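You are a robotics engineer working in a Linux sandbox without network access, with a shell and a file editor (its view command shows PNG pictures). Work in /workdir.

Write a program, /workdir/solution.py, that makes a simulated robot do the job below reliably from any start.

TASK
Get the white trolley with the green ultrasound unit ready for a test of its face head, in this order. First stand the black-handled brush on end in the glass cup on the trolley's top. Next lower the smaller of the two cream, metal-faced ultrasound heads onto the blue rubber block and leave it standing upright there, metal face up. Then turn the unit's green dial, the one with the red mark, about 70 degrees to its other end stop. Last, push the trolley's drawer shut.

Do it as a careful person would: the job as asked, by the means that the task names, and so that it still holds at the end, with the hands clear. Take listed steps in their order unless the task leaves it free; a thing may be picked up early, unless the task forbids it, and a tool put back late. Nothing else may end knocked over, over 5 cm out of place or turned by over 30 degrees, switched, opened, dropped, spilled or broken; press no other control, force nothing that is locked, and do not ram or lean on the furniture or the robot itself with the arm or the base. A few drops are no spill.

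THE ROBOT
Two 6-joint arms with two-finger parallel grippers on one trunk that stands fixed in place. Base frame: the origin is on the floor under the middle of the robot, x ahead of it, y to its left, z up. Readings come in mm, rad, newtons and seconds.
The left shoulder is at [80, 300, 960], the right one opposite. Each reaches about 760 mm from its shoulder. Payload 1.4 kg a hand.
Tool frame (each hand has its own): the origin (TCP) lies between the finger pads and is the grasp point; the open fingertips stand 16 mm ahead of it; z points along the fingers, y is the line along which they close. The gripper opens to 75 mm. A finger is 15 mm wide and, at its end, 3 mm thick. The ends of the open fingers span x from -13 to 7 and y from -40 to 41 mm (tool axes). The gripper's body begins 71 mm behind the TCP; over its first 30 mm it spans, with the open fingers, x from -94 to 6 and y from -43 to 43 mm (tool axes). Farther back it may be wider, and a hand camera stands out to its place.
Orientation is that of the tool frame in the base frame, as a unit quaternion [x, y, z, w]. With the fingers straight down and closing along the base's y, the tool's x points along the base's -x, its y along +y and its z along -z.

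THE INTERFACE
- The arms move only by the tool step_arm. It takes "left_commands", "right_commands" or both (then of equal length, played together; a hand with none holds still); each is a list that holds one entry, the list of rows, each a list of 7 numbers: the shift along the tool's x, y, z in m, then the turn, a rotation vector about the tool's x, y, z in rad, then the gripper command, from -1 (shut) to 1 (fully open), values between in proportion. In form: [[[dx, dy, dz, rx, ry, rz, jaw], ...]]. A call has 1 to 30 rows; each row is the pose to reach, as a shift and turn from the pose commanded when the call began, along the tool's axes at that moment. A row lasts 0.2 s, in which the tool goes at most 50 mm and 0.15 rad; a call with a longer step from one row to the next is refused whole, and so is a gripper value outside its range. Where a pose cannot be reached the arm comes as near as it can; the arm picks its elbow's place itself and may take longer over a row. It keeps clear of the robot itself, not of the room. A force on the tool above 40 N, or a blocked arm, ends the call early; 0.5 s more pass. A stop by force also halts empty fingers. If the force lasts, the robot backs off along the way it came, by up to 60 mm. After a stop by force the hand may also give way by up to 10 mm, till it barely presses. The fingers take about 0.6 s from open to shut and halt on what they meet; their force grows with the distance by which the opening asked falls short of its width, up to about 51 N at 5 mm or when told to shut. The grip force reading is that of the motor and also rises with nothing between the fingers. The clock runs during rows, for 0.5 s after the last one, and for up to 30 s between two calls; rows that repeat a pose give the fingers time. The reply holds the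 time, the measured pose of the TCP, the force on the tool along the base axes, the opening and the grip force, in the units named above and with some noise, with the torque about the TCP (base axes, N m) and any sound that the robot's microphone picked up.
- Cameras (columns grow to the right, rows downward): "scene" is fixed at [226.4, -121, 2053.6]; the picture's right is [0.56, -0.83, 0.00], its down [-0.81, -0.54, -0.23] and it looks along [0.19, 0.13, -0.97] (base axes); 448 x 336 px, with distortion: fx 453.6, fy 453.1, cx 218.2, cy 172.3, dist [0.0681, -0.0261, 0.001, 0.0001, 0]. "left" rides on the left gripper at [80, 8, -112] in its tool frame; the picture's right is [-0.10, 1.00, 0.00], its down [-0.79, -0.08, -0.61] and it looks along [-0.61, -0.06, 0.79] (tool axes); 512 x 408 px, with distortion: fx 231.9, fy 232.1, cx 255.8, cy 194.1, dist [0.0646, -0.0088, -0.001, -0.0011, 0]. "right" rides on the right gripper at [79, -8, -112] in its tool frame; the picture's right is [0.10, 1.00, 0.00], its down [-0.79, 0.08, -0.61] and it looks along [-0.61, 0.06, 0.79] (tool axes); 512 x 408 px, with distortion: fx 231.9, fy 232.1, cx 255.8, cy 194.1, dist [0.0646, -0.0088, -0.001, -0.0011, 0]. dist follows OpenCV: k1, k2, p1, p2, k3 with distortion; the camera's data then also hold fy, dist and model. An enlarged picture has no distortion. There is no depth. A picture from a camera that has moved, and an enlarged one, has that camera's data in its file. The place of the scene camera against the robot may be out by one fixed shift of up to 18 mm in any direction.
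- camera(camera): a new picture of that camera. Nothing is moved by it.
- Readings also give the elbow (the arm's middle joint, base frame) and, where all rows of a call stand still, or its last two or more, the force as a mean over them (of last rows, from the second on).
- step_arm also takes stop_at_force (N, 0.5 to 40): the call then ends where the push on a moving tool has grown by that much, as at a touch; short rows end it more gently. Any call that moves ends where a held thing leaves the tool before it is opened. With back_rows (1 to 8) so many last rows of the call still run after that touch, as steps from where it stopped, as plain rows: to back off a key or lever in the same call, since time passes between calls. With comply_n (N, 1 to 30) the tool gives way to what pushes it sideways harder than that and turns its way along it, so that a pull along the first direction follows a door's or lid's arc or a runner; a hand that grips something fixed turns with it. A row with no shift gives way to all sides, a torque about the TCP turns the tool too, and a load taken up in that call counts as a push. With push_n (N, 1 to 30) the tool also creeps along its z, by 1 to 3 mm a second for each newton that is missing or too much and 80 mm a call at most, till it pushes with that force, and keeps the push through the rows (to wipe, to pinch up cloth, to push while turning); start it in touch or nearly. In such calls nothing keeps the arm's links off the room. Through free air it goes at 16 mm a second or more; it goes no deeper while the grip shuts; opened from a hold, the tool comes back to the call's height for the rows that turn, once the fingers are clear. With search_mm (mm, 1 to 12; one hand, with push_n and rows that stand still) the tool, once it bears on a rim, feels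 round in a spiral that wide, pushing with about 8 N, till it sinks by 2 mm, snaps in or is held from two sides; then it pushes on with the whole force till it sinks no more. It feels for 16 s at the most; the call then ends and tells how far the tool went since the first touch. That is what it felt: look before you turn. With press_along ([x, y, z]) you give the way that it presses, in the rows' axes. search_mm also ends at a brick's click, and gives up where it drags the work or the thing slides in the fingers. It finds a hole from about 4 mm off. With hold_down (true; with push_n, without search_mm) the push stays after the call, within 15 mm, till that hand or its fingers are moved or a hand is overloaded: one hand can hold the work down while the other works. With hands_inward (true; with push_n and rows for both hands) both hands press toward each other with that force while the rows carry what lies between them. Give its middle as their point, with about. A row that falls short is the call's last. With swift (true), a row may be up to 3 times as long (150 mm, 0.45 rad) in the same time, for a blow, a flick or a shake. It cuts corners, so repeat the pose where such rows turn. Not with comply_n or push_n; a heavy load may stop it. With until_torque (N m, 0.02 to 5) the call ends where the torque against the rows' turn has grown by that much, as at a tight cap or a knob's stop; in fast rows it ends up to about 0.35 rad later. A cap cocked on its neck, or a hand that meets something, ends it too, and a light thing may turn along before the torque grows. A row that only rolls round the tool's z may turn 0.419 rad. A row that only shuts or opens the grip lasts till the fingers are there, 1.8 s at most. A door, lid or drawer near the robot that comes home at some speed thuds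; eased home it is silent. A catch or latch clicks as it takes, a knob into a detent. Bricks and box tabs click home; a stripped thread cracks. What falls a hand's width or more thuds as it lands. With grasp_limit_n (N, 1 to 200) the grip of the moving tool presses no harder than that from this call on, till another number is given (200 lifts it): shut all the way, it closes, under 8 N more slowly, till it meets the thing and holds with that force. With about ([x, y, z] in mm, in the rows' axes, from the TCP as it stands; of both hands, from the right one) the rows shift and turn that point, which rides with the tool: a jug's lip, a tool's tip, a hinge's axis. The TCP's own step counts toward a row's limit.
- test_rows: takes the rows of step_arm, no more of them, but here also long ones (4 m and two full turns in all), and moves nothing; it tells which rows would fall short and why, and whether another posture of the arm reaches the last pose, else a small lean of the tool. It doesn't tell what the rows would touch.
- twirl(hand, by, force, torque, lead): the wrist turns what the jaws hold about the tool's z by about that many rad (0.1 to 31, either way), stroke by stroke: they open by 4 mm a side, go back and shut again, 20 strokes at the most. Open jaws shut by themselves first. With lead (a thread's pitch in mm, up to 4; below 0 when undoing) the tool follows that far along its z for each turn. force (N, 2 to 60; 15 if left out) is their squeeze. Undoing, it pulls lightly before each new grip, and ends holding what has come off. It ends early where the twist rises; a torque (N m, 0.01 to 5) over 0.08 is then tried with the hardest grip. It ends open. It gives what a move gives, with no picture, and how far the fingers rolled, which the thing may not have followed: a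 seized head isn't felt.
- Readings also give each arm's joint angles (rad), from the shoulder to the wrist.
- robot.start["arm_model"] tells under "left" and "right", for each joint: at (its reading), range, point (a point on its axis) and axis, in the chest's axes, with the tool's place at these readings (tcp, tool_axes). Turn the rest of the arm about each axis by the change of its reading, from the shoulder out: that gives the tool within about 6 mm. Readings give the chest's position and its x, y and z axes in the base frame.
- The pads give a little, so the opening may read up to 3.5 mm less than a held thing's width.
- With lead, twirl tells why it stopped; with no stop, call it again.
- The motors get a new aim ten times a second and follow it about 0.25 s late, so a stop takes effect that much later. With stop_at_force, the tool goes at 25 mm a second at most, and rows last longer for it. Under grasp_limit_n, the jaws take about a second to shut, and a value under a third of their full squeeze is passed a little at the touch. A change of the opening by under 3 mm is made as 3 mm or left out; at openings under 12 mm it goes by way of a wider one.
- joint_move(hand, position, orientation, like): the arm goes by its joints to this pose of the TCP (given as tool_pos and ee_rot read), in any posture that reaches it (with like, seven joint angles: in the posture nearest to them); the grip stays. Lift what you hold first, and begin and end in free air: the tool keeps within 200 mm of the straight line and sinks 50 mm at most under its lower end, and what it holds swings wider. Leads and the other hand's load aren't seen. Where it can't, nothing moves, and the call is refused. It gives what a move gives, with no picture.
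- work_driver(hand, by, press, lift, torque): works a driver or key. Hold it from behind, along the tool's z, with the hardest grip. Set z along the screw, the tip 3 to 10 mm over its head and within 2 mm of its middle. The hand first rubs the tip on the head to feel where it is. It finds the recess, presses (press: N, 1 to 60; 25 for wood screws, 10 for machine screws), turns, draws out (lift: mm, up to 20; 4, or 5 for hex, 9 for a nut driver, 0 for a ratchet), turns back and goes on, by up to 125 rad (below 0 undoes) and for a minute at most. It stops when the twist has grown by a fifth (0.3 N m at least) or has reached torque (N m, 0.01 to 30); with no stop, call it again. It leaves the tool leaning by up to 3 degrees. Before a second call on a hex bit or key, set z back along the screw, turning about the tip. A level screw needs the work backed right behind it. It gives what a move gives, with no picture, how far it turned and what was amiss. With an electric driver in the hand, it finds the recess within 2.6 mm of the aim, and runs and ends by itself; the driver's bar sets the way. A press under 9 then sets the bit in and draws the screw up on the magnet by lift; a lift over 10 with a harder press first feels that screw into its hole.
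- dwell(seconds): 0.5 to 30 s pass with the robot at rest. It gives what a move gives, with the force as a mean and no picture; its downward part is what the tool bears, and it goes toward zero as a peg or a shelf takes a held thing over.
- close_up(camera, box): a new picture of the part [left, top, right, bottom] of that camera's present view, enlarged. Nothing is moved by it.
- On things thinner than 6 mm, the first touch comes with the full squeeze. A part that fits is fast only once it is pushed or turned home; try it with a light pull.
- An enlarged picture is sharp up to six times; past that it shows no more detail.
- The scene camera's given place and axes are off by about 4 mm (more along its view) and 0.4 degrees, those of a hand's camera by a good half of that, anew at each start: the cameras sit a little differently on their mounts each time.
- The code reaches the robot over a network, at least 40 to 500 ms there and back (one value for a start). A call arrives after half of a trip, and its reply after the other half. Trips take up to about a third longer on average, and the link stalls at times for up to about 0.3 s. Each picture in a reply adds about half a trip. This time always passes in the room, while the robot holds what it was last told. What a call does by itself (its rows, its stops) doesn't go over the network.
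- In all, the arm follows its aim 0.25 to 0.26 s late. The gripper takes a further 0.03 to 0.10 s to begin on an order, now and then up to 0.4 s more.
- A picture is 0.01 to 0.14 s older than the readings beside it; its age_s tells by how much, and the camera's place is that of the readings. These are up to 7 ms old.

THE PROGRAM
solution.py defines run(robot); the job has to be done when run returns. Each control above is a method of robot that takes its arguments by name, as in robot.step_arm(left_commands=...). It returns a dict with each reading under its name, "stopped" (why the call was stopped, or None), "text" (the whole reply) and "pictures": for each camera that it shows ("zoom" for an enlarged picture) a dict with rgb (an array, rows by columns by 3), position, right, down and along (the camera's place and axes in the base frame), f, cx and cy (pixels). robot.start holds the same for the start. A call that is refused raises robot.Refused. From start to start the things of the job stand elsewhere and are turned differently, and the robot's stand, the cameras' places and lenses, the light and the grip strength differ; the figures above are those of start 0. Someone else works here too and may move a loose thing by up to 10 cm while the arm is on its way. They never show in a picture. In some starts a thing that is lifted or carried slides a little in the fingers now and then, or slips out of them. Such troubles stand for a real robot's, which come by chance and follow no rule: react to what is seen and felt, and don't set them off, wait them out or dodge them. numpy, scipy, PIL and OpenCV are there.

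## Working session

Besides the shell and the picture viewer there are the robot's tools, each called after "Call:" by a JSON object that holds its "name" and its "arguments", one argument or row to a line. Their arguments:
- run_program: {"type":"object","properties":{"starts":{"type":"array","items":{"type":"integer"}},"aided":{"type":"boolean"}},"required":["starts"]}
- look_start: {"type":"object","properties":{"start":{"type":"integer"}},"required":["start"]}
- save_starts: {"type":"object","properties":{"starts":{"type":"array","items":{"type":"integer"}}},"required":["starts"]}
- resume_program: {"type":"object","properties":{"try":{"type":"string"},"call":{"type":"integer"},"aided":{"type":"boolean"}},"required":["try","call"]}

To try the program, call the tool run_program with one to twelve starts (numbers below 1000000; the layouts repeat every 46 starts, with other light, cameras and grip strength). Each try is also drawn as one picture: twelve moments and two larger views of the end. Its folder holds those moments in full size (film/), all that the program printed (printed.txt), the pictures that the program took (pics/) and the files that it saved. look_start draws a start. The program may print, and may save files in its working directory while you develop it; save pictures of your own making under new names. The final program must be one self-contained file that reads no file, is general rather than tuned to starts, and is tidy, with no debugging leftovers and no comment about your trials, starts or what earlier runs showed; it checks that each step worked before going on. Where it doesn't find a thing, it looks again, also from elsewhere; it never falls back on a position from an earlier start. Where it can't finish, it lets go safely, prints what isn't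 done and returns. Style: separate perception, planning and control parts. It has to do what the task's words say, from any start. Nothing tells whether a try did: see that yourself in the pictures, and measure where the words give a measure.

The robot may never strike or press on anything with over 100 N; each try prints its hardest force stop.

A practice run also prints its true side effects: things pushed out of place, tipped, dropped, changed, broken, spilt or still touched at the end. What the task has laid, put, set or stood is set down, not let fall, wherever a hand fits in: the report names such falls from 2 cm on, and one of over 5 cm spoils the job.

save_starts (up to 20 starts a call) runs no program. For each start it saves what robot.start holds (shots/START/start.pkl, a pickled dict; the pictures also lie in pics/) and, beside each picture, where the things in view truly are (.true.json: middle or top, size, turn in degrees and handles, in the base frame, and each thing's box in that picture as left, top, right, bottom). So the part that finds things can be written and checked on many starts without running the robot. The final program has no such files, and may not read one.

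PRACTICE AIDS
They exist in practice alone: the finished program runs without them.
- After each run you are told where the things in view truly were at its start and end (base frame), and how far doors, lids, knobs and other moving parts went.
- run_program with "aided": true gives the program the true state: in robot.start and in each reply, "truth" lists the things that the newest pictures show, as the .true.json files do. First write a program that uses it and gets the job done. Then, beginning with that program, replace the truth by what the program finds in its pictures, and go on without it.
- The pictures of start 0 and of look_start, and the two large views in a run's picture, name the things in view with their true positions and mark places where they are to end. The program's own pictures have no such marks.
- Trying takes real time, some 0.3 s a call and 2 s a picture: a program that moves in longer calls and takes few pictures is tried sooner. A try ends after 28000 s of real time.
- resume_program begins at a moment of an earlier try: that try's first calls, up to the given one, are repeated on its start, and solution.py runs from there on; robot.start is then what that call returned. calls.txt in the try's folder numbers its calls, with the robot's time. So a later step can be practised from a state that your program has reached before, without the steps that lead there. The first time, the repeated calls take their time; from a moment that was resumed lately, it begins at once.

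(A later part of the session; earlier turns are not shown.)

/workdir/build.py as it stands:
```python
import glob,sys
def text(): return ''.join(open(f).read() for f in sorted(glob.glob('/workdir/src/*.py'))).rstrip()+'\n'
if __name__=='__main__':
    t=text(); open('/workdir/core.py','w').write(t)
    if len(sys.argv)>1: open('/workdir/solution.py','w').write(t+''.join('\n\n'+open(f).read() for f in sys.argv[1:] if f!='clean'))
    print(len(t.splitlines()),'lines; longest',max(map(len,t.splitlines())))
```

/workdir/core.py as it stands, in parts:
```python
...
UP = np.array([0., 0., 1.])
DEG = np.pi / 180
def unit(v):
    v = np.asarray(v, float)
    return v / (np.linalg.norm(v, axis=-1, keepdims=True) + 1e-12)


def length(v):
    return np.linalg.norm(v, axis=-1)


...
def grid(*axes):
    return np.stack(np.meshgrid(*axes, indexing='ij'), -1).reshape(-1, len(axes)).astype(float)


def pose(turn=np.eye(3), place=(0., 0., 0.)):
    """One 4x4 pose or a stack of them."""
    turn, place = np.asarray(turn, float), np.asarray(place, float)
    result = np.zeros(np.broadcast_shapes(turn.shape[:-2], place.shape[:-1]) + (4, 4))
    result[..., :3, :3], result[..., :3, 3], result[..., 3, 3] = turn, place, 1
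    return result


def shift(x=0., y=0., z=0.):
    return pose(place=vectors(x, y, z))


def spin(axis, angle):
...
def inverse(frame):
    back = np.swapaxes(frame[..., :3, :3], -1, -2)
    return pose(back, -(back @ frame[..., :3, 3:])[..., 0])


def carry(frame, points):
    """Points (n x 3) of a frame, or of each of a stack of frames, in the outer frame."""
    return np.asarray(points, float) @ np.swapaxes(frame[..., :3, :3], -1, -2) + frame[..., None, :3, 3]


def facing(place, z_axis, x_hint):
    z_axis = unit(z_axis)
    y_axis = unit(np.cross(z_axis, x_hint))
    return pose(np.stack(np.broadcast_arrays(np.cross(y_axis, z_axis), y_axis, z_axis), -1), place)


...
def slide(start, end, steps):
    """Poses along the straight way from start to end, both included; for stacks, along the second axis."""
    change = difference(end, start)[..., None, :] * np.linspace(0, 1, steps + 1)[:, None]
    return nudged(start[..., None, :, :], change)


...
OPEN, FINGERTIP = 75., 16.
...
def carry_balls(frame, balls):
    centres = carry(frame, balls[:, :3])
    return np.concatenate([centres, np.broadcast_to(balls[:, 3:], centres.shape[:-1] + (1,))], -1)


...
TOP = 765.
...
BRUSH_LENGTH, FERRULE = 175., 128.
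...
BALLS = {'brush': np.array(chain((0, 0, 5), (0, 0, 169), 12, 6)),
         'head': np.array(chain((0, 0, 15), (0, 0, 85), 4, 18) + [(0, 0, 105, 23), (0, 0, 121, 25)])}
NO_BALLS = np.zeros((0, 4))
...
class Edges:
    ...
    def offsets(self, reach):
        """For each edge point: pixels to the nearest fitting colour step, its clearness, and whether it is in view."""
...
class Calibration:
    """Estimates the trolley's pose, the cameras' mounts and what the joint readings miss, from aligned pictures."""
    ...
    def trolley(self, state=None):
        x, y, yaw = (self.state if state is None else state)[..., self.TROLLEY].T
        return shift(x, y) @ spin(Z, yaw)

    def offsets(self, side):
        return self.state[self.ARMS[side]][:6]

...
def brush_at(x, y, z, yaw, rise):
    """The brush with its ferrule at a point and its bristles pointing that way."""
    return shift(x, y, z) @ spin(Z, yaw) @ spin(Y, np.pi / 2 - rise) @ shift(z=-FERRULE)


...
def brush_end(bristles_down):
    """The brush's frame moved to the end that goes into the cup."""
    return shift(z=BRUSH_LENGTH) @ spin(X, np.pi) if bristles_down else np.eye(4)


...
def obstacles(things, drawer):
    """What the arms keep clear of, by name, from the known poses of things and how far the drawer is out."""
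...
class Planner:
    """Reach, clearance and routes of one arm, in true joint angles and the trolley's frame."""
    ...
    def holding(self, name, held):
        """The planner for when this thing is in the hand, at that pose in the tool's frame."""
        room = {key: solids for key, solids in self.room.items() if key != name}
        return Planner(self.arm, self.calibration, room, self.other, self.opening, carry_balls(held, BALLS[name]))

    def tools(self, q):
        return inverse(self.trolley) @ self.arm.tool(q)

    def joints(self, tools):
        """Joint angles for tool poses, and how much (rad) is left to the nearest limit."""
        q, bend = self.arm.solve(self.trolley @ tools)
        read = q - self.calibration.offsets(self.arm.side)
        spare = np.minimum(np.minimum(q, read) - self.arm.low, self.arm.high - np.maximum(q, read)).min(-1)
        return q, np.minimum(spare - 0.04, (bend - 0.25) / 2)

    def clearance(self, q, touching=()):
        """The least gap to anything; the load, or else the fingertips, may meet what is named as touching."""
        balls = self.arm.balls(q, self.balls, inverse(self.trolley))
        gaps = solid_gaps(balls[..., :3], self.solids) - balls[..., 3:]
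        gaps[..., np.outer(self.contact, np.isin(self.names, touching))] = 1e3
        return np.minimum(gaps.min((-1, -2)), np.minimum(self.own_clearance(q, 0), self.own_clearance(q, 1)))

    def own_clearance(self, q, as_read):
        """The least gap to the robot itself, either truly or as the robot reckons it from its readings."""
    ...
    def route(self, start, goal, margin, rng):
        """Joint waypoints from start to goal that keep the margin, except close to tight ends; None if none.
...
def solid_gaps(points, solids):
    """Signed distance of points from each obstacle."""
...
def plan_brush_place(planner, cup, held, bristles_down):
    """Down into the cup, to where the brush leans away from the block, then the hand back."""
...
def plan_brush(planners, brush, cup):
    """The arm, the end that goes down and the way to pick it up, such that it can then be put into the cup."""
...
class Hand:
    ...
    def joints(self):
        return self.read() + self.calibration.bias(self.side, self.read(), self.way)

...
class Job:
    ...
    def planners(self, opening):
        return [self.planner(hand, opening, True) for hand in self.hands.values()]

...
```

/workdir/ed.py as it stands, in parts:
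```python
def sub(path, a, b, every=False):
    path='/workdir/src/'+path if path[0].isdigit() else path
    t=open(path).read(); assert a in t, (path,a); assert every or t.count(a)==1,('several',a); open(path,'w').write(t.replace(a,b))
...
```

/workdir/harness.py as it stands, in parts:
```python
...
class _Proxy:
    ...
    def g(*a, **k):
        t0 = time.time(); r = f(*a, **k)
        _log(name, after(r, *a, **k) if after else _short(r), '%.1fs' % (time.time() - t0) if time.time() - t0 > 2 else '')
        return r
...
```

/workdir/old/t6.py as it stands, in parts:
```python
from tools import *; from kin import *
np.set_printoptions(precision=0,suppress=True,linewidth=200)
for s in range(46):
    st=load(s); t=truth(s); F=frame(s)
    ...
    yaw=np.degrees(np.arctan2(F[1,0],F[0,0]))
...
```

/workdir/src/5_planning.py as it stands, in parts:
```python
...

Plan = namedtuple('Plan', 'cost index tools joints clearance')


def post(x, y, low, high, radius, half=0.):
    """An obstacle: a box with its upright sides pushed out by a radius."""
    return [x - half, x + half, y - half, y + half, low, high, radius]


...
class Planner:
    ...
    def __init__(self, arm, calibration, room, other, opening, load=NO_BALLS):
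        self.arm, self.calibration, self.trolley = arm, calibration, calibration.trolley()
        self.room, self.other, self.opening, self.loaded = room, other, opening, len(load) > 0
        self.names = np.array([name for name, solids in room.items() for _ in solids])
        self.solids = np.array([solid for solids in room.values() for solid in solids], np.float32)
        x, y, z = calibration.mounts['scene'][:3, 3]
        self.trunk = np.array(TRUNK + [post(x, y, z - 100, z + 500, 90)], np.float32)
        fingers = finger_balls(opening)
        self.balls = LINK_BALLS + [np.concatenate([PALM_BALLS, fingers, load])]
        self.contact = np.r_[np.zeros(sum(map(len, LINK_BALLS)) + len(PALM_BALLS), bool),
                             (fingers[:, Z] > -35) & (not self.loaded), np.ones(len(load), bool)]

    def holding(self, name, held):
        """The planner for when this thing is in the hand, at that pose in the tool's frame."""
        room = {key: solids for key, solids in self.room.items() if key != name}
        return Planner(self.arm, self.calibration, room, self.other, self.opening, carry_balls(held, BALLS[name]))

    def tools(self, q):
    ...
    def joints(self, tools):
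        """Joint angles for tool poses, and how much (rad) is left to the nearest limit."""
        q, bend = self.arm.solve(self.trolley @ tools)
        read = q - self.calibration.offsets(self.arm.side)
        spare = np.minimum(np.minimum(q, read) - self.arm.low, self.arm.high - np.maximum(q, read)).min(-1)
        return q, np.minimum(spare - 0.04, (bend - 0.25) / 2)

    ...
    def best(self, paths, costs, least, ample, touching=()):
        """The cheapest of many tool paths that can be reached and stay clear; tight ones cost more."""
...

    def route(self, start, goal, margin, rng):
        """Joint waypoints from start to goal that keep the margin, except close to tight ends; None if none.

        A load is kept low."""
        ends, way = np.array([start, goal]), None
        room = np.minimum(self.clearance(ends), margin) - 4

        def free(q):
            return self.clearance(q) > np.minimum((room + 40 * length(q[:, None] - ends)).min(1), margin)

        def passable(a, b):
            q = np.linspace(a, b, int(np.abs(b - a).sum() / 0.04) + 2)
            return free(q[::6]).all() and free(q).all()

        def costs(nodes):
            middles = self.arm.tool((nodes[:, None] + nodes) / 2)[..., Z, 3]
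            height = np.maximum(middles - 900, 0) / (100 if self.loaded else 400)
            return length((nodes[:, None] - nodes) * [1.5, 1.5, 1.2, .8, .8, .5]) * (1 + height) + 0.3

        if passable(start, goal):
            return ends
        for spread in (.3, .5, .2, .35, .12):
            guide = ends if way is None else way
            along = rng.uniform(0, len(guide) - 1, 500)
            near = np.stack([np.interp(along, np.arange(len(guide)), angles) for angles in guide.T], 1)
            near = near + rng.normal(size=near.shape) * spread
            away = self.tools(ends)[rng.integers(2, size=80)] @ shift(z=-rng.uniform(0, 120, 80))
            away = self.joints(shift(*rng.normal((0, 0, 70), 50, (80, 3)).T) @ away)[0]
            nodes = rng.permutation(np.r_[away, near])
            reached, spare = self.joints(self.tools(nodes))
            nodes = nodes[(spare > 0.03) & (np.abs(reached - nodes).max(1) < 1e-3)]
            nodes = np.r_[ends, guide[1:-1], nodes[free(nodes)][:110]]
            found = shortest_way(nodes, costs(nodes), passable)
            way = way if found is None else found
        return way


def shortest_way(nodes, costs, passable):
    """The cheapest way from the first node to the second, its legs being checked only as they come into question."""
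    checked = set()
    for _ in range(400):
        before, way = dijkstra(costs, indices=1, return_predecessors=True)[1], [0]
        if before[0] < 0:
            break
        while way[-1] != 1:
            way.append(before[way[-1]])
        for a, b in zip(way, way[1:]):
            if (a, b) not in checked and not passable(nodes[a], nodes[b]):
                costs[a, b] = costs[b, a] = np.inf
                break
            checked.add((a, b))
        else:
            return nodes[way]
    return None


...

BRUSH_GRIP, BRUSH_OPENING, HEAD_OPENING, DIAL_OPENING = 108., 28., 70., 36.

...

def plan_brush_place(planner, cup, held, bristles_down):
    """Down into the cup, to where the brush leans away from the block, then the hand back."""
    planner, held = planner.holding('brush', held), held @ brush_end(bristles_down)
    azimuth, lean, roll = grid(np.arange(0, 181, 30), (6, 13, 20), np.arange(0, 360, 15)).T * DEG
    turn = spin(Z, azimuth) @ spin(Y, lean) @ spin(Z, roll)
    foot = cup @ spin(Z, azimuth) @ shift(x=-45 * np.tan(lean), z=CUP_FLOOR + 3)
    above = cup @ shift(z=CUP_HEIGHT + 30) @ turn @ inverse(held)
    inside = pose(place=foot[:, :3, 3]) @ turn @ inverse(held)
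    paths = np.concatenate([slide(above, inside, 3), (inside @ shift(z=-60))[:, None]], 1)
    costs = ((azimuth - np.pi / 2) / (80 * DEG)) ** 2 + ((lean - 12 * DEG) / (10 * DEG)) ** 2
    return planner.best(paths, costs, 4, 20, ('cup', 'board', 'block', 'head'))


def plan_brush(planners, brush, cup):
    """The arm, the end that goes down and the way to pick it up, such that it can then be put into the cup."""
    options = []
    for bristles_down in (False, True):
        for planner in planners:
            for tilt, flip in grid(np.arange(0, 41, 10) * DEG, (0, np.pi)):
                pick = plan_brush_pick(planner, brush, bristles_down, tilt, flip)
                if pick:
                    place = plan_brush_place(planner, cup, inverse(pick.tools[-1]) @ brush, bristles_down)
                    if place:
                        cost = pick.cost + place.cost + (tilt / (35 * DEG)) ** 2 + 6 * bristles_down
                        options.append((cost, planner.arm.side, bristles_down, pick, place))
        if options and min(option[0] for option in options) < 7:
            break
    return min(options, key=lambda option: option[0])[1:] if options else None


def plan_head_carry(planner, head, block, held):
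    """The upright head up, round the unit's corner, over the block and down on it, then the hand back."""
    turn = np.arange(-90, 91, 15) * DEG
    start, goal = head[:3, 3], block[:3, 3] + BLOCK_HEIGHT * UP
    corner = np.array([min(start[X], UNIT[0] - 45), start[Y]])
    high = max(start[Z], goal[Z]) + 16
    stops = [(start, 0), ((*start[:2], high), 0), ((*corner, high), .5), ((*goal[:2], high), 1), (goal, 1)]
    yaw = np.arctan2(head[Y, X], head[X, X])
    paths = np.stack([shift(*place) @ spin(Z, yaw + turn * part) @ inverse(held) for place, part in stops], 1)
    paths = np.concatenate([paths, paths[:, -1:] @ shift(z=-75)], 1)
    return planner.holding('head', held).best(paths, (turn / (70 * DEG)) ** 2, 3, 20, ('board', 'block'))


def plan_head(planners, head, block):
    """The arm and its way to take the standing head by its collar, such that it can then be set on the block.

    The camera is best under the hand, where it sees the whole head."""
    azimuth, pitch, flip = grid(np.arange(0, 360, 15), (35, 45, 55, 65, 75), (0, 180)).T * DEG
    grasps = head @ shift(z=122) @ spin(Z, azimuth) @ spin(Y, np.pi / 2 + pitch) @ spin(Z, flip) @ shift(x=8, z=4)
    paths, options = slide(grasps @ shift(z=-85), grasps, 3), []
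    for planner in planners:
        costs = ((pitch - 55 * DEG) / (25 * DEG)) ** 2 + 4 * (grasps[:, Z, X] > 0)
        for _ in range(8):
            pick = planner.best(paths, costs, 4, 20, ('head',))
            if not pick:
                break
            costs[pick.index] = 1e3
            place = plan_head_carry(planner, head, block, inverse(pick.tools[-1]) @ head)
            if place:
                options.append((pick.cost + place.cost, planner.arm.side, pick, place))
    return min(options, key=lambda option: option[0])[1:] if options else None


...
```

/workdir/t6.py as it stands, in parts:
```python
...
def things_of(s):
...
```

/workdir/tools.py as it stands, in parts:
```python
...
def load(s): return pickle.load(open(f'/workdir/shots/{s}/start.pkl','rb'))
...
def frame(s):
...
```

```bash
cd /workdir && cat > t10.py <<'E'
from t6 import *
import core
def setup(s):
    F=frame(s); th=things_of(s); cal=Calibration(F,arms,{'scene':pose(place=load(s%46)['pictures']['scene']['position'])})
    P=lambda w,th,d=100:[Planner(a,cal,obstacles(th,d),(o,o.rest),w) for a,o in zip(arms.values(),list(arms.values())[::-1])]
    return th,P
if __name__=='__main__':
  for s in map(int,sys.argv[1:]):
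    th,P=setup(s)
    for p in P(28,th):
      for bd in (0,1):
        for flip in (0,np.pi):
          for grip in (95,108,125):
            row=''
            for tilt in range(-30,61,10):
                lean=np.arange(-50,51,5)*DEG
                axis = th['brush'] @ brush_end(bd) @ shift(z=grip)
                axis = facing(axis[:3, 3], axis[:3, Z], -UP) @ spin(Z, lean)
                hand = spin(Y, np.pi / 2 + tilt*DEG) @ spin(Z, flip) @ shift(x=1, z=-FINGERTIP)
                lowest = carry(axis @ hand, grid((-8, 6), (-8, 8), [FINGERTIP]))[..., Z].min(1)
                grasps = axis @ shift(x=(lowest - axis[:, Z, 3] + 5) / np.cos(lean)) @ hand
                q,sp=p.joints(grasps); ok=sp>0
                if ok.any(): ok&=p.clearance(q,('board','brush','drawer'))>4
                if ok.any():
                    k=np.where(ok)[0][np.abs(lean[ok]).argmin()]
                    pl=plan_brush_place(p,th['cup'],inverse(grasps[k])@th['brush'],bd)
                    row+=' %d:L%d%s'%(tilt,round(lean[k]/DEG),'/P%.0f'%pl.clearance if pl else '')
            if row: print(s,p.arm.side,'bd',bd,'flip',int(flip>0),'grip',grip,row)
E
python t10.py 19 31 44 6 10 20 35
```

```text
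19 left bd 1 flip 1 grip 108  40:L-45/P15
19 left bd 1 flip 1 grip 125  30:L-30/P19 40:L-25/P23
31 right bd 0 flip 1 grip 95  10:L-35 20:L-20 30:L-10 40:L-10 50:L-15
31 right bd 0 flip 1 grip 108  0:L-50 10:L-30 20:L-20 30:L-10 40:L-10 50:L-10
31 right bd 0 flip 1 grip 125  0:L-40 10:L-25 20:L-15 30:L-10 40:L-10 50:L-5
31 right bd 1 flip 0 grip 95  -30:L15 -20:L25 -10:L40
31 right bd 1 flip 0 grip 108  -30:L20 -20:L30 -10:L45
31 right bd 1 flip 0 grip 125  -30:L25 -20:L35
44 left bd 1 flip 1 grip 125  50:L5/P15
44 right bd 0 flip 0 grip 95  -30:L10 -20:L15 -10:L25 0:L40
44 right bd 0 flip 0 grip 108  -30:L10 -20:L20 -10:L25 0:L45/P15
44 right bd 0 flip 0 grip 125  -30:L15 -20:L20 -10:L35
44 right bd 1 flip 0 grip 125  30:L-50/P19
44 right bd 1 flip 1 grip 95  0:L-35 10:L-20 20:L-15 30:L-10 40:L-10 50:L-5
44 right bd 1 flip 1 grip 108  -10:L-50 0:L-30 10:L-20 20:L-15 30:L-10 40:L-5 50:L-5
44 right bd 1 flip 1 grip 125  -10:L-40 0:L-25 10:L-15 20:L-10 30:L-10 40:L-5 50:L-5
6 left bd 0 flip 1 grip 95  0:L-30 10:L-35 20:L-45 30:L-45
6 left bd 0 flip 1 grip 108  0:L-30 10:L-35 20:L-40 30:L-35 40:L-35/P13
6 left bd 0 flip 1 grip 125  0:L-35 10:L-35 20:L-30 30:L-35/P5
6 left bd 1 flip 0 grip 95  -30:L50 -20:L45 -10:L35
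6 left bd 1 flip 0 grip 108  -20:L40 -10:L30
6 left bd 1 flip 0 grip 125  -30:L50 -20:L35 -10:L25
6 right bd 0 flip 0 grip 95  -30:L-15 -20:L-20 -10:L-20 0:L-40
6 right bd 0 flip 0 grip 108  -30:L-15 -20:L-20 -10:L-20 0:L-50/P6
6 right bd 0 flip 0 grip 125  -30:L-20 -20:L-20 -10:L-45/P5
6 right bd 0 flip 1 grip 95  -30:L-15 -20:L-15 -10:L-15 0:L-30 10:L-35 20:L-45 30:L-45
6 right bd 0 flip 1 grip 108  -30:L-15 -20:L-15 -10:L-20 0:L-30 10:L-35 20:L-40 30:L-35 40:L-45
6 right bd 0 flip 1 grip 125  -30:L-20 -20:L-20 -10:L-25 0:L-35 10:L-35 20:L-30 30:L-35
6 right bd 1 flip 0 grip 95  -30:L50 -20:L45 -10:L35 0:L20 10:L15/P5 20:L15/P8 30:L15/P7 40:L15
6 right bd 1 flip 0 grip 108  -20:L40 -10:L30 0:L15 10:L15/P10 20:L15/P15 30:L15 40:L20
6 right bd 1 flip 0 grip 125  -30:L50 -20:L35 -10:L15 0:L15/P5 10:L15/P10 20:L15/P19 30:L15 40:L20
6 right bd 1 flip 1 grip 95  -10:L45 0:L20 10:L20 20:L15 30:L15 40:L15
6 right bd 1 flip 1 grip 108  -20:L45 -10:L20 0:L20 10:L20 20:L15 30:L15 40:L15
6 right bd 1 flip 1 grip 125  -20:L25 -10:L20 0:L20 10:L15 20:L15 30:L15 40:L15
10 left bd 0 flip 1 grip 95  10:L-40 20:L-50
10 left bd 0 flip 1 grip 108  10:L-45 20:L-50 30:L-50 40:L-50/P13
10 left bd 0 flip 1 grip 125  0:L-40 10:L-40 20:L-40 30:L-40/P19
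10 left bd 1 flip 0 grip 95  -20:L50 -10:L40
10 left bd 1 flip 0 grip 108  -20:L45 -10:L30
10 left bd 1 flip 0 grip 125  -20:L40
10 right bd 0 flip 0 grip 95  -30:L-30 -20:L-25 -10:L-25 0:L-25
10 right bd 0 flip 0 grip 108  -30:L-30 -20:L-25 -10:L-25 0:L-50/P6
10 right bd 0 flip 0 grip 125  -30:L-30 -20:L-25 -10:L-50/P4
10 right bd 0 flip 1 grip 95  -20:L-30 -10:L-30 0:L-30 10:L-40 20:L-50
10 right bd 0 flip 1 grip 108  -20:L-30 -10:L-30 0:L-35 10:L-45 20:L-50 30:L-50 40:L-50
10 right bd 0 flip 1 grip 125  -20:L-30 -10:L-30 0:L-40 10:L-40 20:L-40 30:L-40
10 right bd 1 flip 0 grip 95  -20:L50 -10:L40 0:L25 10:L30/P5 20:L30/P8
10 right bd 1 flip 0 grip 108  -20:L45 -10:L30 0:L25/P5 10:L30/P10 20:L30/P15
10 right bd 1 flip 0 grip 125  -20:L40 -10:L25 0:L25/P8 10:L30/P11 20:L30/P18
10 right bd 1 flip 1 grip 95  -10:L30 0:L25 10:L25 20:L25 30:L30
10 right bd 1 flip 1 grip 108  -20:L35 -10:L30 0:L25 10:L25 20:L25 30:L30
10 right bd 1 flip 1 grip 125  -20:L30 -10:L30 0:L25 10:L25 20:L25 30:L30
20 left bd 0 flip 1 grip 125  50:L0/P24
20 right bd 0 flip 0 grip 108  30:L-50/P23 40:L-45/P21
20 right bd 0 flip 0 grip 125  30:L-50/P29 40:L-45/P13
20 right bd 0 flip 1 grip 95  -10:L-30 0:L-20 10:L-20 20:L-15 30:L-10 40:L-10 50:L-5
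20 right bd 0 flip 1 grip 108  -20:L-45 -10:L-25 0:L-20 10:L-15 20:L-10 30:L-10 40:L-10 50:L-5
20 right bd 0 flip 1 grip 125  -20:L-35 -10:L-25 0:L-15 10:L-15 20:L-10 30:L-10 40:L-10 50:L-5
20 right bd 1 flip 0 grip 95  -30:L10 -20:L15 -10:L20 0:L25 10:L35/P7
20 right bd 1 flip 0 grip 108  -30:L10 -20:L15 -10:L20 0:L25/P12 10:L40/P18
20 right bd 1 flip 0 grip 125  -30:L15 -20:L20 -10:L20 0:L30/P16 10:L50/P22
35 left bd 1 flip 1 grip 95  40:L0 50:L0
35 left bd 1 flip 1 grip 108  40:L0 50:L0/P14
35 left bd 1 flip 1 grip 125  40:L0/P9 50:L0/P24
35 right bd 0 flip 0 grip 95  -30:L10 -20:L15 -10:L15 0:L20 10:L30/P5 20:L45/P8
35 right bd 0 flip 0 grip 108  -30:L10 -20:L15 -10:L15 0:L20 10:L35
35 right bd 0 flip 0 grip 125  -30:L15 -20:L15 -10:L15 0:L25 10:L40/P12
35 right bd 0 flip 1 grip 95  -30:L35 -20:L45
35 right bd 0 flip 1 grip 108  -30:L40 -20:L50
35 right bd 0 flip 1 grip 125  -30:L45 -20:L50
35 right bd 1 flip 0 grip 95  20:L-40 30:L-30/P5 40:L-20
35 right bd 1 flip 0 grip 108  10:L-50/P8 20:L-35/P14 30:L-15 40:L-10
35 right bd 1 flip 0 grip 125  10:L-45/P15 20:L-10/P15 30:L-10 40:L-10
35 right bd 1 flip 1 grip 95  -20:L-40 -10:L-25 0:L-15 10:L-15 20:L-15 30:L-10 40:L-10 50:L-10
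35 right bd 1 flip 1 grip 108  -20:L-35 -10:L-20 0:L-15 10:L-15 20:L-15 30:L-10 40:L-10 50:L-5
35 right bd 1 flip 1 grip 125  -20:L-30 -10:L-20 0:L-15 10:L-15 20:L-10 30:L-10 40:L-10 50:L-5
```

```bash
cd /workdir && cat > t11.py <<'E'
from t10 import *
def stats(p,way):
    q=np.concatenate([np.linspace(a,b,20) for a,b in zip(way,way[1:])]); T=p.tools(q)[:,:3,3]
    return 'n%d len%.1f zmax%4.0f ymin%4.0f x%4.0f..%4.0f clr%2.0f'%(len(way),length(np.diff(way,axis=0)).sum(),T[:,2].max(),T[:,1].min(),T[:,0].min(),T[:,0].max(),np.median(p.clearance(q)))
if __name__=='__main__':
  for s in map(int,sys.argv[1:]):
    th,P=setup(s); ps=P(28,th); r=plan_brush(ps,th['brush'],th['cup'])
    if not r: print(s,'none'); continue
    side,bd,pick,place=r[:4]; p=P(9,th)[side=='right'].holding('brush',inverse(pick.tools[-1])@th['brush'])
    t0=time.time(); way=p.route(pick.joints[0],place.joints[0],25,rng)
    print(s,side[0],'ends',p.clearance(np.array([pick.joints[0],place.joints[0]])),'direct %.1f'%length(pick.joints[0]-place.joints[0]),stats(p,way) if way is not None else 'NO WAY','%.1fs'%(time.time()-t0),flush=True)
E
python t11.py 0 1 2 3 6 9 13 15 16 18 26 29 39; python - <<'E'
import sys; sys.path.insert(0,'/workdir')
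from t10 import *
th,P=setup(2); p=P(28,th)[1]
import cProfile,pstats
q=p.arm.rest+np.random.normal(size=(40,6))*.2
for n in (5,40,400):
    q=p.arm.rest+np.random.normal(size=(n,6))*.2
    t0=time.time()
    for _ in range(20): p.clearance(q)
    print(n,(time.time()-t0)/20*1e3,'ms')
print(len(p.solids),sum(map(len,p.balls)))
E
```

```text
0 r ends [20. 28.] direct 2.4 NO WAY 6.9s
1 r ends [34. 28.] direct 1.6 NO WAY 6.3s
2 r ends [45. 29.] direct 1.8 NO WAY 6.6s
3 r ends [32. 29.] direct 1.9 n5 len3.5 zmax1048 ymin-187 x-300..  38 clr50 6.4s
6 r ends [25. 30.] direct 1.9 NO WAY 6.5s
9 r ends [32. 29.] direct 1.8 NO WAY 6.2s
13 r ends [23. 20.] direct 1.6 NO WAY 6.3s
15 l ends [23. 12.] direct 2.6 NO WAY 7.8s
16 l ends [11. 30.] direct 2.4 n4 len4.2 zmax1000 ymin-264 x-331..  -1 clr54 7.4s
18 r ends [ 9. 29.] direct 1.7 n4 len3.5 zmax 994 ymin-208 x-508.. -52 clr49 5.9s
26 r ends [52. 27.] direct 1.6 NO WAY 6.3s
29 l ends [26. 29.] direct 2.3 NO WAY 7.3s
39 l ends [15. 15.] direct 2.7 NO WAY 7.3s
5 1.5372991561889648 ms
40 5.732178688049316 ms
400 42.76001453399658 ms
35 77
```

```bash
cd /workdir && cat > t12.py <<'E'
from t10 import *
def why(p,q):
    balls=p.arm.balls(q,p.balls,inverse(p.trolley)); g=solid_gaps(balls[:,:3],p.solids)-balls[:,3:]
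    b,k=np.unravel_index(g.argmin(),g.shape)
    return '%4.0f %-6s ball%2d own%4.0f sp%.2f'%(g.min(),p.names[k],b,p.own_clearance(q,0),p.joints(p.tools(q))[1])
if __name__=='__main__':
  s=int(sys.argv[1]); th,P=setup(s); side,bd,pick,place=plan_brush(P(28,th),th['brush'],th['cup'])[:4]
  p=P(9,th)[side=='right'].holding('brush',inverse(pick.tools[-1])@th['brush'])
  print(pick.joints[0]/DEG,place.joints[0]/DEG,place.tools[0][:3,3])
  for d in range(0,301,30):
    for u in (0,50,100):
        T=shift(z=u)@place.tools[0]@shift(z=-d); q,sp=p.joints(T); print(d,u,T[:3,3],why(p,q),end=' | ')
    print()
  for d in range(0,301,30):
    for u in (0,50,100):
        T=shift(y=-u)@pick.tools[0]@shift(z=-d); q,sp=p.joints(T); print(d,u,T[:3,3],why(p,q),end=' | ')
    print()
E
python t12.py 0
```

```text
[  26.   40.   85.   32.    1. -112.] [54. 56. 43. 13. 11. 11.] [-229.  208.  995.]
0 0 [-229.  208.  995.]   28 unit   ball27 own  86 sp0.13 | 0 50 [-229.  208. 1045.]   47 frame  ball54 own  94 sp-0.12 | 0 100 [-229.  208. 1095.]   56 frame  ball54 own  90 sp-0.12 | 
30 0 [-231.  180. 1006.]   31 unit   ball27 own  77 sp0.26 | 30 50 [-231.  180. 1056.]   59 unit   ball27 own  78 sp0.14 | 30 100 [-231.  180. 1106.]   61 frame  ball88 own  85 sp-0.13 | 
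60 0 [-232.  152. 1017.]   35 unit   ball27 own  73 sp0.36 | 60 50 [-232.  152. 1067.]   67 unit   ball46 own  73 sp0.25 | 60 100 [-232.  152. 1117.]   69 frame  ball88 own  73 sp0.07 | 
90 0 [-234.  124. 1028.]   47 unit   ball27 own  74 sp0.43 | 90 50 [-234.  124. 1078.]   71 unit   ball82 own  74 sp0.34 | 90 100 [-234.  124. 1128.]   77 unit   ball78 own  72 sp0.19 | 
120 0 [-235.   96. 1039.]   59 unit   ball50 own  78 sp0.50 | 120 50 [-235.   96. 1089.]   74 unit   ball81 own  76 sp0.40 | 120 100 [-235.   96. 1139.]   80 unit   ball78 own  76 sp0.27 | 
150 0 [-237.   68. 1050.]   61 head   ball77 own  69 sp0.55 | 150 50 [-237.   68. 1100.]   77 unit   ball80 own  69 sp0.45 | 150 100 [-237.   68. 1150.]   83 unit   ball77 own  69 sp0.32 | 
180 0 [-239.   41. 1062.]   60 head   ball77 own  66 sp0.60 | 180 50 [-239.   41. 1112.]   85 unit   ball80 own  67 sp0.50 | 180 100 [-239.   41. 1162.]   93 unit   ball77 own  67 sp0.37 | 
210 0 [-240.   13. 1073.]   68 head   ball77 own  61 sp0.64 | 210 50 [-240.   13. 1123.]  100 unit   ball79 own  60 sp0.53 | 210 100 [-240.   13. 1173.]  110 unit   ball77 own  60 sp0.41 | 
240 0 [-242.  -15. 1084.]   82 head   ball77 own  56 sp0.67 | 240 50 [-242.  -15. 1134.]  119 unit   ball79 own  57 sp0.56 | 240 100 [-242.  -15. 1184.]  131 unit   ball77 own  57 sp0.43 | 
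270 0 [-244.  -43. 1095.]  101 head   ball77 own  49 sp0.69 | 270 50 [-244.  -43. 1145.]  142 unit   ball79 own  49 sp0.58 | 270 100 [-244.  -43. 1195.]  154 unit   ball77 own  49 sp0.45 | 
300 0 [-245.  -71. 1106.]  123 head   ball77 own  43 sp0.71 | 300 50 [-245.  -71. 1156.]  164 head   ball77 own  43 sp0.60 | 300 100 [-245.  -71. 1206.]  179 unit   ball77 own  43 sp0.46 | 
0 0 [ 73.   2. 853.]   20 dial   ball77 own 150 sp0.07 | 0 50 [ 73. -48. 853.]   70 dial   ball77 own 152 sp0.03 | 0 100 [ 73. -98. 853.]   88 drawer ball77 own 153 sp-0.02 | 
30 0 [ 69.  -9. 880.]   30 dial   ball77 own 149 sp0.07 | 30 50 [ 69. -59. 880.]   80 dial   ball77 own 151 sp0.03 | 30 100 [  69. -109.  880.]  115 drawer ball77 own 152 sp-0.02 | 
60 0 [ 64. -19. 908.]   50 dial   ball77 own 148 sp0.07 | 60 50 [ 64. -69. 908.]   95 dial   ball77 own 149 sp0.03 | 60 100 [  64. -119.  908.]  143 drawer ball77 own 150 sp-0.02 | 
90 0 [ 60. -29. 936.]   72 unit   ball77 own 146 sp0.07 | 90 50 [ 60. -79. 936.]  116 dial   ball77 own 147 sp0.03 | 90 100 [  60. -129.  936.]  161 dial   ball77 own 148 sp-0.02 | 
120 0 [ 55. -40. 964.]   83 unit   ball77 own 144 sp0.07 | 120 50 [ 55. -90. 964.]  133 unit   ball77 own 145 sp0.03 | 120 100 [  55. -140.  964.]  182 dial   ball77 own 146 sp-0.02 | 
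150 0 [ 51. -50. 991.]   93 unit   ball77 own 142 sp0.07 | 150 50 [  51. -100.  991.]  143 unit   ball77 own 143 sp0.03 | 150 100 [  51. -150.  991.]  193 unit   ball77 own 143 sp-0.02 | 
180 0 [  47.  -61. 1019.]  103 unit   ball77 own 139 sp0.08 | 180 50 [  47. -111. 1019.]  153 unit   ball77 own 140 sp0.03 | 180 100 [  47. -161. 1019.]  203 unit   ball77 own 140 sp-0.03 | 
210 0 [  42.  -71. 1047.]  114 unit   ball77 own 136 sp0.08 | 210 50 [  42. -121. 1047.]  164 unit   ball77 own 137 sp0.03 | 210 100 [  42. -171. 1047.]  214 unit   ball77 own 137 sp-0.03 | 
240 0 [  38.  -82. 1075.]  127 unit   ball77 own 133 sp0.08 | 240 50 [  38. -132. 1075.]  176 unit   ball77 own 134 sp0.03 | 240 100 [  38. -182. 1075.]  226 unit   ball77 own 134 sp-0.03 | 
270 0 [  33.  -92. 1102.]  145 unit   ball77 own 130 sp0.08 | 270 50 [  33. -142. 1102.]  193 unit   ball77 own 131 sp0.04 | 270 100 [  33. -192. 1102.]  237 surroundings ball77 own 130 sp-0.03 | 
300 0 [  29. -103. 1130.]  167 unit   ball77 own 126 sp-0.00 | 300 50 [  29. -153. 1130.]  212 unit   ball77 own 126 sp0.04 | 300 100 [  29. -203. 1130.]  241 surroundings ball77 own 126 sp-0.03 | 
```

```bash
cd /workdir && cat ed.py && python - <<'E'
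from ed import *
between('5_planning.py','    def route(self','def shortest_way','''    def route(self, start, goal, margin, rng):
        """Joint waypoints from start to goal that keep the margin, except close to tight ends; None if none."""
        ends, way = np.array([start, goal]), None
        room = np.minimum(self.clearance(ends), margin) - 4

        def free(q):
            return self.clearance(q) > np.minimum((room + 40 * length(q[:, None] - ends)).min(1), margin)

        def passable(a, b):
            q = np.linspace(a, b, int(np.abs(b - a).sum() / 0.04) + 2)
            return free(q[::6]).all() and free(q).all()

        def usable(nodes, count):
            nodes = np.clip(nodes, self.low + 0.02, self.high - 0.02)
            reached, spare = self.joints(self.tools(nodes))
            nodes = nodes[(spare > 0) & (np.abs(reached - nodes).max(1) < 1e-3)]
            return nodes[free(nodes)][:count]

        if passable(start, goal):
            return ends
        for spread in (.1, .25, .5, .35, .15):
            guide = ends if way is None else way
            away = self.tools(ends)[np.arange(80) % 2] @ shift(z=-rng.uniform(0, 280, 80))
            away = usable(self.joints(shift(*rng.normal((0, 0, 30), 150 * spread, (80, 3)).T) @ away)[0], 30)
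            pool = np.r_[guide, away] if way is None else guide
            first = rng.integers(len(pool) - 1, size=200)
            between = pool[first] + rng.uniform(size=(200, 1)) * (pool[first + 1] - pool[first])
            nodes = np.r_[ends, guide[1:-1], away, usable(between + rng.normal(0, spread, between.shape), 35)]
            a, b = np.triu_indices(len(nodes), 1)
            middles, costs = (nodes[a] + nodes[b]) / 2, np.zeros((len(nodes),) * 2)
            costs[a, b] = np.where(free(middles), self.effort(nodes[b] - nodes[a], middles), 0)
            found, earlier = shortest_way(nodes, costs + costs.T, passable), way
            way = way if found is None else found
            if earlier is not None:
                break
        return way

    def effort(self, changes, middles):
        """The cost of legs of a route. A load is best kept low and over the trolley."""
        x, y, z = self.tools(middles)[:, :3, 3].T
        exposed = (np.maximum(z - 950, 0) + np.maximum(-y - 90, 0) + np.maximum(np.abs(x) - 270, 0)) / 100
        return length(changes * [1.5, 1.5, 1.2, .8, .8, .5]) * (1 + exposed * (1 if self.loaded else 0.1)) + 0.3


''')
sub('5_planning.py','''        self.names = np.array([name''','''        offsets = calibration.offsets(arm.side)
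        self.low, self.high = arm.low + np.maximum(offsets, 0) + 0.04, arm.high + np.minimum(offsets, 0) - 0.04
        self.names = np.array([name''')
sub('5_planning.py','''        read = q - self.calibration.offsets(self.arm.side)
        spare = np.minimum(np.minimum(q, read) - self.arm.low, self.arm.high - np.maximum(q, read)).min(-1)
        return q, np.minimum(spare - 0.04, (bend - 0.25) / 2)''','''        return q, np.minimum(np.minimum(q - self.low, self.high - q).min(-1), (bend - 0.25) / 2)''')
sub('5_planning.py','costs[a, b] = costs[b, a] = np.inf','costs[a, b] = costs[b, a] = 0')
sub('5_planning.py','''"""The cheapest way from the first node to the second, its legs being checked only as they come into question."""''','''"""The cheapest way from the first node to the second; a cost of 0 means no leg. Legs are checked as needed."""''')
E
python build.py; python t11.py 0 1 2 3 6 9 13 15 16 18 26 29 39
```

```text
def sub(path, a, b, every=False):
    path='/workdir/src/'+path if path[0].isdigit() else path
    t=open(path).read(); assert a in t, (path,a); assert every or t.count(a)==1,('several',a); open(path,'w').write(t.replace(a,b))
def between(path, a, b, new):
    path='/workdir/src/'+path if path[0].isdigit() else path
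    t=open(path).read(); assert t.count(a)==1,(a,t.count(a)); i=t.index(a); j=t.index(b,i+1) if b else len(t); open(path,'w').write(t[:i]+new+t[j:])
1692 lines; longest 122
0 r ends [20. 28.] direct 2.4 n4 len2.9 zmax1041 ymin -11 x-266..  73 clr37 0.7s
1 r ends [34. 28.] direct 1.6 n4 len3.1 zmax1001 ymin-108 x-251.. 151 clr46 0.6s
2 r ends [45. 29.] direct 1.8 n5 len3.2 zmax1066 ymin-119 x-263.. 103 clr44 0.6s
3 r ends [32. 29.] direct 1.9 n4 len2.8 zmax1024 ymin -32 x-269..   8 clr37 0.7s
6 r ends [25. 30.] direct 1.9 n5 len2.8 zmax1073 ymin -49 x-286.. -25 clr46 0.7s
9 r ends [32. 29.] direct 1.8 n4 len3.6 zmax 994 ymin-100 x-257..  76 clr58 0.6s
13 r ends [23. 20.] direct 1.6 n5 len4.1 zmax 990 ymin -73 x-306.. 115 clr48 0.5s
15 l ends [23. 12.] direct 2.6 n4 len4.7 zmax1046 ymin-209 x-282.. -30 clr43 0.9s
16 l ends [11. 30.] direct 2.4 n4 len3.2 zmax1040 ymin -52 x-290..  -1 clr42 0.5s
18 r ends [ 9. 29.] direct 1.7 n5 len2.7 zmax1065 ymin -73 x-272.. -52 clr45 0.6s
26 r ends [52. 27.] direct 1.6 n5 len4.3 zmax 997 ymin-126 x-268.. 133 clr52 0.4s
29 l ends [26. 29.] direct 2.3 n5 len4.3 zmax1115 ymin-180 x-302..  33 clr42 0.7s
39 l ends [15. 15.] direct 2.7 n5 len5.2 zmax1007 ymin-147 x-284.. -19 clr41 0.6s
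```

```bash
cd /workdir && python - <<'E'
from ed import *
sub('5_planning.py','''        for spread in (.1, .25, .5, .35, .15):
''','''        rounds = 3
        for spread in (.1, .2, .08, .5, .35, .15):
''')
sub('5_planning.py','''            found, earlier = shortest_way(nodes, costs + costs.T, passable), way
            way = way if found is None else found
            if earlier is not None:
                break
''','''            found = shortest_way(nodes, costs + costs.T, passable)
            way, rounds = (way, rounds) if found is None else (found, rounds - 1)
            if not rounds:
                break
''')
sub('5_planning.py','''    def holding(self, name, held):
        """The planner for when this thing is in the hand, at that pose in the tool's frame."""
        room = {key: solids for key, solids in self.room.items() if key != name}
        return Planner(self.arm, self.calibration, room, self.other, self.opening, carry_balls(held, BALLS[name]))
''','''    def without(self, name, load=NO_BALLS):
        room = {key: solids for key, solids in self.room.items() if key != name}
        return Planner(self.arm, self.calibration, room, self.other, self.opening, load)

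    def holding(self, name, held):
        """The planner for when this thing is in the hand, at that pose in the tool's frame."""
        return self.without(name, carry_balls(held, BALLS[name]))
''')
sub('5_planning.py','''Plan = namedtuple('Plan', 'cost index tools joints clearance')
''','''Plan = namedtuple('Plan', 'cost index tools joints clearance')
Move = namedtuple('Move', 'cost side pick place')


def cheapest(options):
    return min(filter(None, options), key=lambda option: option.cost, default=None)
''')
between('5_planning.py','BRUSH_GRIP, BRUSH_OPENING','def plan_brush_place','''BRUSH_OPENING, HEAD_OPENING, DIAL_OPENING = 28., 70., 36.


def plan_brush_pick(planner, brush, along, tilt, flip):
    """Down onto a lying brush, that far from the handle's end and with the fingers tilted toward that end."""
    lean = np.arange(-45, 46, 5) * DEG
    axis = facing(carry(brush, [(0, 0, along)])[0], brush[:3, Z], -UP) @ spin(Z, lean)
    hand = spin(Y, np.pi / 2 + tilt) @ spin(Z, flip) @ shift(x=1, z=-FINGERTIP)
    lowest = carry(axis @ hand, grid((-8, 6), (-8, 8), [FINGERTIP]))[..., Z].min(1)
    grasps = axis @ shift(x=(lowest - axis[:, Z, 3] + 5) / np.cos(lean)) @ hand
    above = pose(place=70 * unit(UP - grasps[:, :3, Z])) @ grasps
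    costs = (lean / (14 * DEG)) ** 2 + (tilt / (35 * DEG)) ** 2
    return planner.without('brush').best(slide(above, grasps, 3), costs, 4, 20, ('board', 'drawer'))


''')
between('5_planning.py','def plan_brush(planners','def plan_head_carry','''def plan_brush(planners, brush, cup, bristles_down):
    """The arm and its way to pick up the brush, such that it can then be put into the cup."""
    options = []
    for planner in planners:
        for along, tilt, flip in grid((108, 124), np.arange(0, 51, 10) * DEG, (0, np.pi)):
            grip = (BRUSH_LENGTH - along, -tilt, flip) if bristles_down else (along, tilt, flip)
            pick = plan_brush_pick(planner, brush, *grip)
            place = pick and plan_brush_place(planner, cup, inverse(pick.tools[-1]) @ brush, bristles_down)
            options.append(place and Move(pick.cost + place.cost + 6 * bristles_down, planner.arm.side, pick, place))
    return cheapest(options)


def plan_brush_shift(planners, brush, cup):
    """A move of the brush to another spot on the ledge; its cost includes the way on from there into the cup."""
    room, options = planners[0].without('brush').without('board').without('drawer'), []
    spots = [brush_at(x, 6, TOP + 5, yaw, 0.) for x, yaw in grid(np.arange(-20, 141, 40), (0, np.pi))]
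    spots = [spot for spot in spots if solid_gaps(carry(spot, BALLS['brush'][:, :3]), room.solids).min() > 25]
    onward = [(plan_brush(planners, spot, cup, False), spot) for spot in spots]
    for planner in planners:
        for grip in grid((55, 85, 115), np.arange(-30, 31, 15) * DEG, (0, np.pi)):
            pick = plan_brush_pick(planner, brush, *grip)
            for then, spot in onward:
                place = pick and then and plan_brush_pick(planner, spot, *grip)
                if place:
                    turning = length(place.joints[0] - pick.joints[0])
                    options.append(Move(pick.cost + place.cost / 3 + turning + then.cost, planner.arm.side, pick, place))
    return cheapest(options)


''')
sub('5_planning.py','''            place = plan_head_carry(planner, head, block, inverse(pick.tools[-1]) @ head)
            if place:
                options.append((pick.cost + place.cost, planner.arm.side, pick, place))
    return min(options, key=lambda option: option[0])[1:] if options else None
''','''            place = plan_head_carry(planner, head, block, inverse(pick.tools[-1]) @ head)
            options.append(place and Move(pick.cost + place.cost, planner.arm.side, pick, place))
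    return cheapest(options)
''')
E
python build.py; cat > t13.py <<'E'
from t10 import *
def d(m,b):
    if not m: return 'NONE'.ljust(52)
    T=m.pick.tools[-1]
    return '%s c%4.1f tilt%3d lean%3d al%4d clr%3d/%3d at%s'%(m.side[0],m.cost,np.degrees(np.arcsin(-T[:3,2]@b[:3,2])).round(),np.degrees(np.arcsin(abs(T[2,1]))).round(),(inverse(b)@T@shift(z=14))[2,3],m.pick.clearance,m.place.clearance,m.place.tools[-1][:1,3])
if __name__=='__main__':
  for s in (map(int,sys.argv[1:]) if len(sys.argv)>1 else range(46)):
    th,P=setup(s); ps=P(28,th); b=th['brush']; t0=time.time()
    m=plan_brush(ps,b,th['cup'],False); line='%2d %s %.1fs'%(s,d(m,b),time.time()-t0)
    if not m or m.cost>6:
        t0=time.time(); line+=' |bd '+d(plan_brush(ps,b,th['cup'],True),b)+' |sh '+d(plan_brush_shift(ps,b,th['cup']),b)+' %.1fs'%(time.time()-t0)
    print(line,flush=True)
E
python t13.py
```

```text
1711 lines; longest 122
 0 l c 3.8 tilt 40 lean 10 al 126 clr 14/ 14 at[-264.] 0.6s
 1 r c 4.2 tilt 10 lean 25 al 107 clr 28/ 13 at[-237.] 0.3s
 2 r c 2.3 tilt 10 lean 20 al 107 clr 25/ 16 at[-236.] 0.4s
 3 r c 4.6 tilt  0 lean 25 al 123 clr 12/ 12 at[-230.] 0.4s
 4 r c 6.7 tilt 10 lean 30 al 107 clr 14/ 10 at[-255.] 0.5s |bd r c 9.5 tilt-10 lean 20 al  51 clr 33/ 11 at[-234.] |sh r c 5.3 tilt  0 lean 15 al  85 clr 17/ 23 at[102.] 5.7s
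 5 r c 3.7 tilt 10 lean 20 al 123 clr 15/ 11 at[-234.] 0.4s
 6 l c12.4 tilt 30 lean 40 al 125 clr  7/ 18 at[-270.] 0.4s |bd r c 8.9 tilt-20 lean 15 al  51 clr 16/ 18 at[-263.] |sh r c 6.0 tilt  0 lean 15 al  55 clr 12/ 26 at[52.] 5.4s
 7 l c 3.0 tilt 30 lean 10 al 125 clr 19/ 18 at[-270.] 0.6s
 8 r c 2.5 tilt  0 lean 20 al 123 clr 18/ 14 at[-231.] 0.3s
 9 r c 2.4 tilt  0 lean 20 al 123 clr 19/ 14 at[-228.] 0.3s
10 l c13.0 tilt 30 lean 40 al 125 clr  5/ 18 at[-270.] 0.3s |bd r c13.1 tilt  0 lean 25 al  51 clr  6/  7 at[-247.] |sh r c 9.5 tilt  0 lean 25 al  55 clr  6/ 26 at[52.] 5.4s
11 r c 3.0 tilt 20 lean 20 al 123 clr 21/ 19 at[-256.] 0.5s
12 r c 6.1 tilt 10 lean 25 al 123 clr  7/ 13 at[-247.] 0.4s |bd r c14.0 tilt-10 lean 30 al  67 clr  8/ 10 at[-255.] |sh r c 9.2 tilt  0 lean 25 al 114 clr  7/ 23 at[6.] 5.4s
13 r c 5.1 tilt  0 lean 25 al 123 clr  9/ 14 at[-222.] 0.2s
14 l c 3.6 tilt 40 lean 10 al 126 clr 16/ 11 at[-274.] 0.5s
15 NONE                                                 0.0s |bd l c10.7 tilt-20 lean 10 al  65 clr 15/  5 at[-255.] |sh NONE                                                 1.2s
16 NONE                                                 0.0s |bd l c 9.1 tilt-20 lean 10 al  49 clr 16/ 10 at[-276.] |sh NONE                                                 1.3s
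17 r c 3.8 tilt  0 lean 25 al 123 clr 17/ 13 at[-234.] 0.4s
18 r c 8.3 tilt  0 lean 25 al 123 clr  6/  8 at[-238.] 0.4s |bd r c 9.6 tilt-10 lean 25 al  51 clr 23/ 19 at[-257.] |sh r c 6.3 tilt  0 lean 20 al  55 clr 17/ 38 at[52.] 3.4s
19 NONE                                                 0.0s |bd l c14.4 tilt-30 lean 30 al  49 clr  7/ 18 at[-263.] |sh NONE                                                 0.7s
20 l c 5.6 tilt 50 lean  5 al 126 clr  6/ 14 at[-260.] 0.2s
21 r c 3.2 tilt 10 lean 20 al 123 clr 13/ 16 at[-232.] 0.4s
22 r c 5.0 tilt 10 lean 20 al 123 clr 14/  9 at[-241.] 0.3s
23 r c 3.1 tilt 10 lean 20 al 107 clr 27/ 13 at[-242.] 0.4s
24 NONE                                                 0.0s |bd l c12.1 tilt-30 lean 25 al  49 clr  7/ 20 at[-250.] |sh NONE                                                 1.0s
25 r c 4.2 tilt 10 lean 25 al 107 clr 18/ 13 at[-237.] 0.3s
26 r c 2.8 tilt  0 lean 20 al 123 clr 34/ 14 at[-231.] 0.2s
27 r c 3.3 tilt 10 lean 15 al 123 clr 24/ 11 at[-231.] 0.3s
28 r c 5.4 tilt  0 lean 30 al 123 clr 32/ 14 at[-240.] 0.2s
29 r c 4.2 tilt  0 lean 15 al 123 clr 12/ 11 at[-235.] 0.6s
30 r c 7.0 tilt  0 lean 20 al 107 clr  4/ 12 at[-239.] 0.6s |bd r c 9.0 tilt-10 lean 15 al  51 clr 15/ 11 at[-233.] |sh r c 5.0 tilt  0 lean 15 al  55 clr 14/ 26 at[52.] 5.5s
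31 NONE                                                 0.1s |bd NONE                                                 |sh r c 7.5 tilt 30 lean 15 al 116 clr 24/ 13 at[24.] 2.7s
32 r c 4.0 tilt 10 lean 20 al 123 clr 20/ 13 at[-247.] 0.3s
33 l c 3.7 tilt 40 lean 15 al 110 clr 17/ 15 at[-257.] 0.5s
34 r c 7.0 tilt 10 lean 30 al 107 clr 12/ 10 at[-255.] 0.5s |bd r c 9.0 tilt-10 lean 15 al  51 clr 29/ 10 at[-258.] |sh r c 5.2 tilt  0 lean 15 al  55 clr 21/ 23 at[92.] 5.4s
35 r c10.1 tilt 10 lean 40 al 123 clr 24/ 12 at[-235.] 0.2s |bd l c10.7 tilt-40 lean  0 al  48 clr 17/  8 at[-276.] |sh r c 6.8 tilt-15 lean 15 al  53 clr 19/ 20 at[-18.] 4.6s
36 r c 4.5 tilt  0 lean 25 al 123 clr 11/ 14 at[-232.] 0.2s
37 r c 3.4 tilt  0 lean 20 al 123 clr 19/ 10 at[-225.] 0.3s
38 r c 2.5 tilt  0 lean 20 al 123 clr 18/ 14 at[-224.] 0.3s
39 l c 7.0 tilt 30 lean 25 al 125 clr  7/ 11 at[-276.] 0.4s |bd r c10.2 tilt  0 lean 25 al  51 clr 12/ 14 at[-222.] |sh r c 6.8 tilt  0 lean 25 al  85 clr 19/ 26 at[62.] 3.7s
40 r c 4.3 tilt 20 lean 20 al 123 clr 13/ 16 at[-250.] 0.6s
41 r c 2.7 tilt  0 lean 15 al 123 clr 15/  9 at[-254.] 0.4s
42 r c 5.8 tilt 10 lean 20 al 123 clr 10/ 10 at[-237.] 0.5s
43 r c 4.4 tilt  0 lean 25 al 123 clr 11/ 14 at[-234.] 0.4s
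44 r c12.7 tilt  0 lean 45 al 107 clr 25/ 15 at[-240.] 0.1s |bd l c12.3 tilt-50 lean  5 al  48 clr  9/ 14 at[-263.] |sh r c 7.6 tilt-15 lean 15 al  53 clr 19/ 15 at[22.] 1.8s
45 r c 2.4 tilt  0 lean 20 al 123 clr 19/ 14 at[-239.] 0.3s
```

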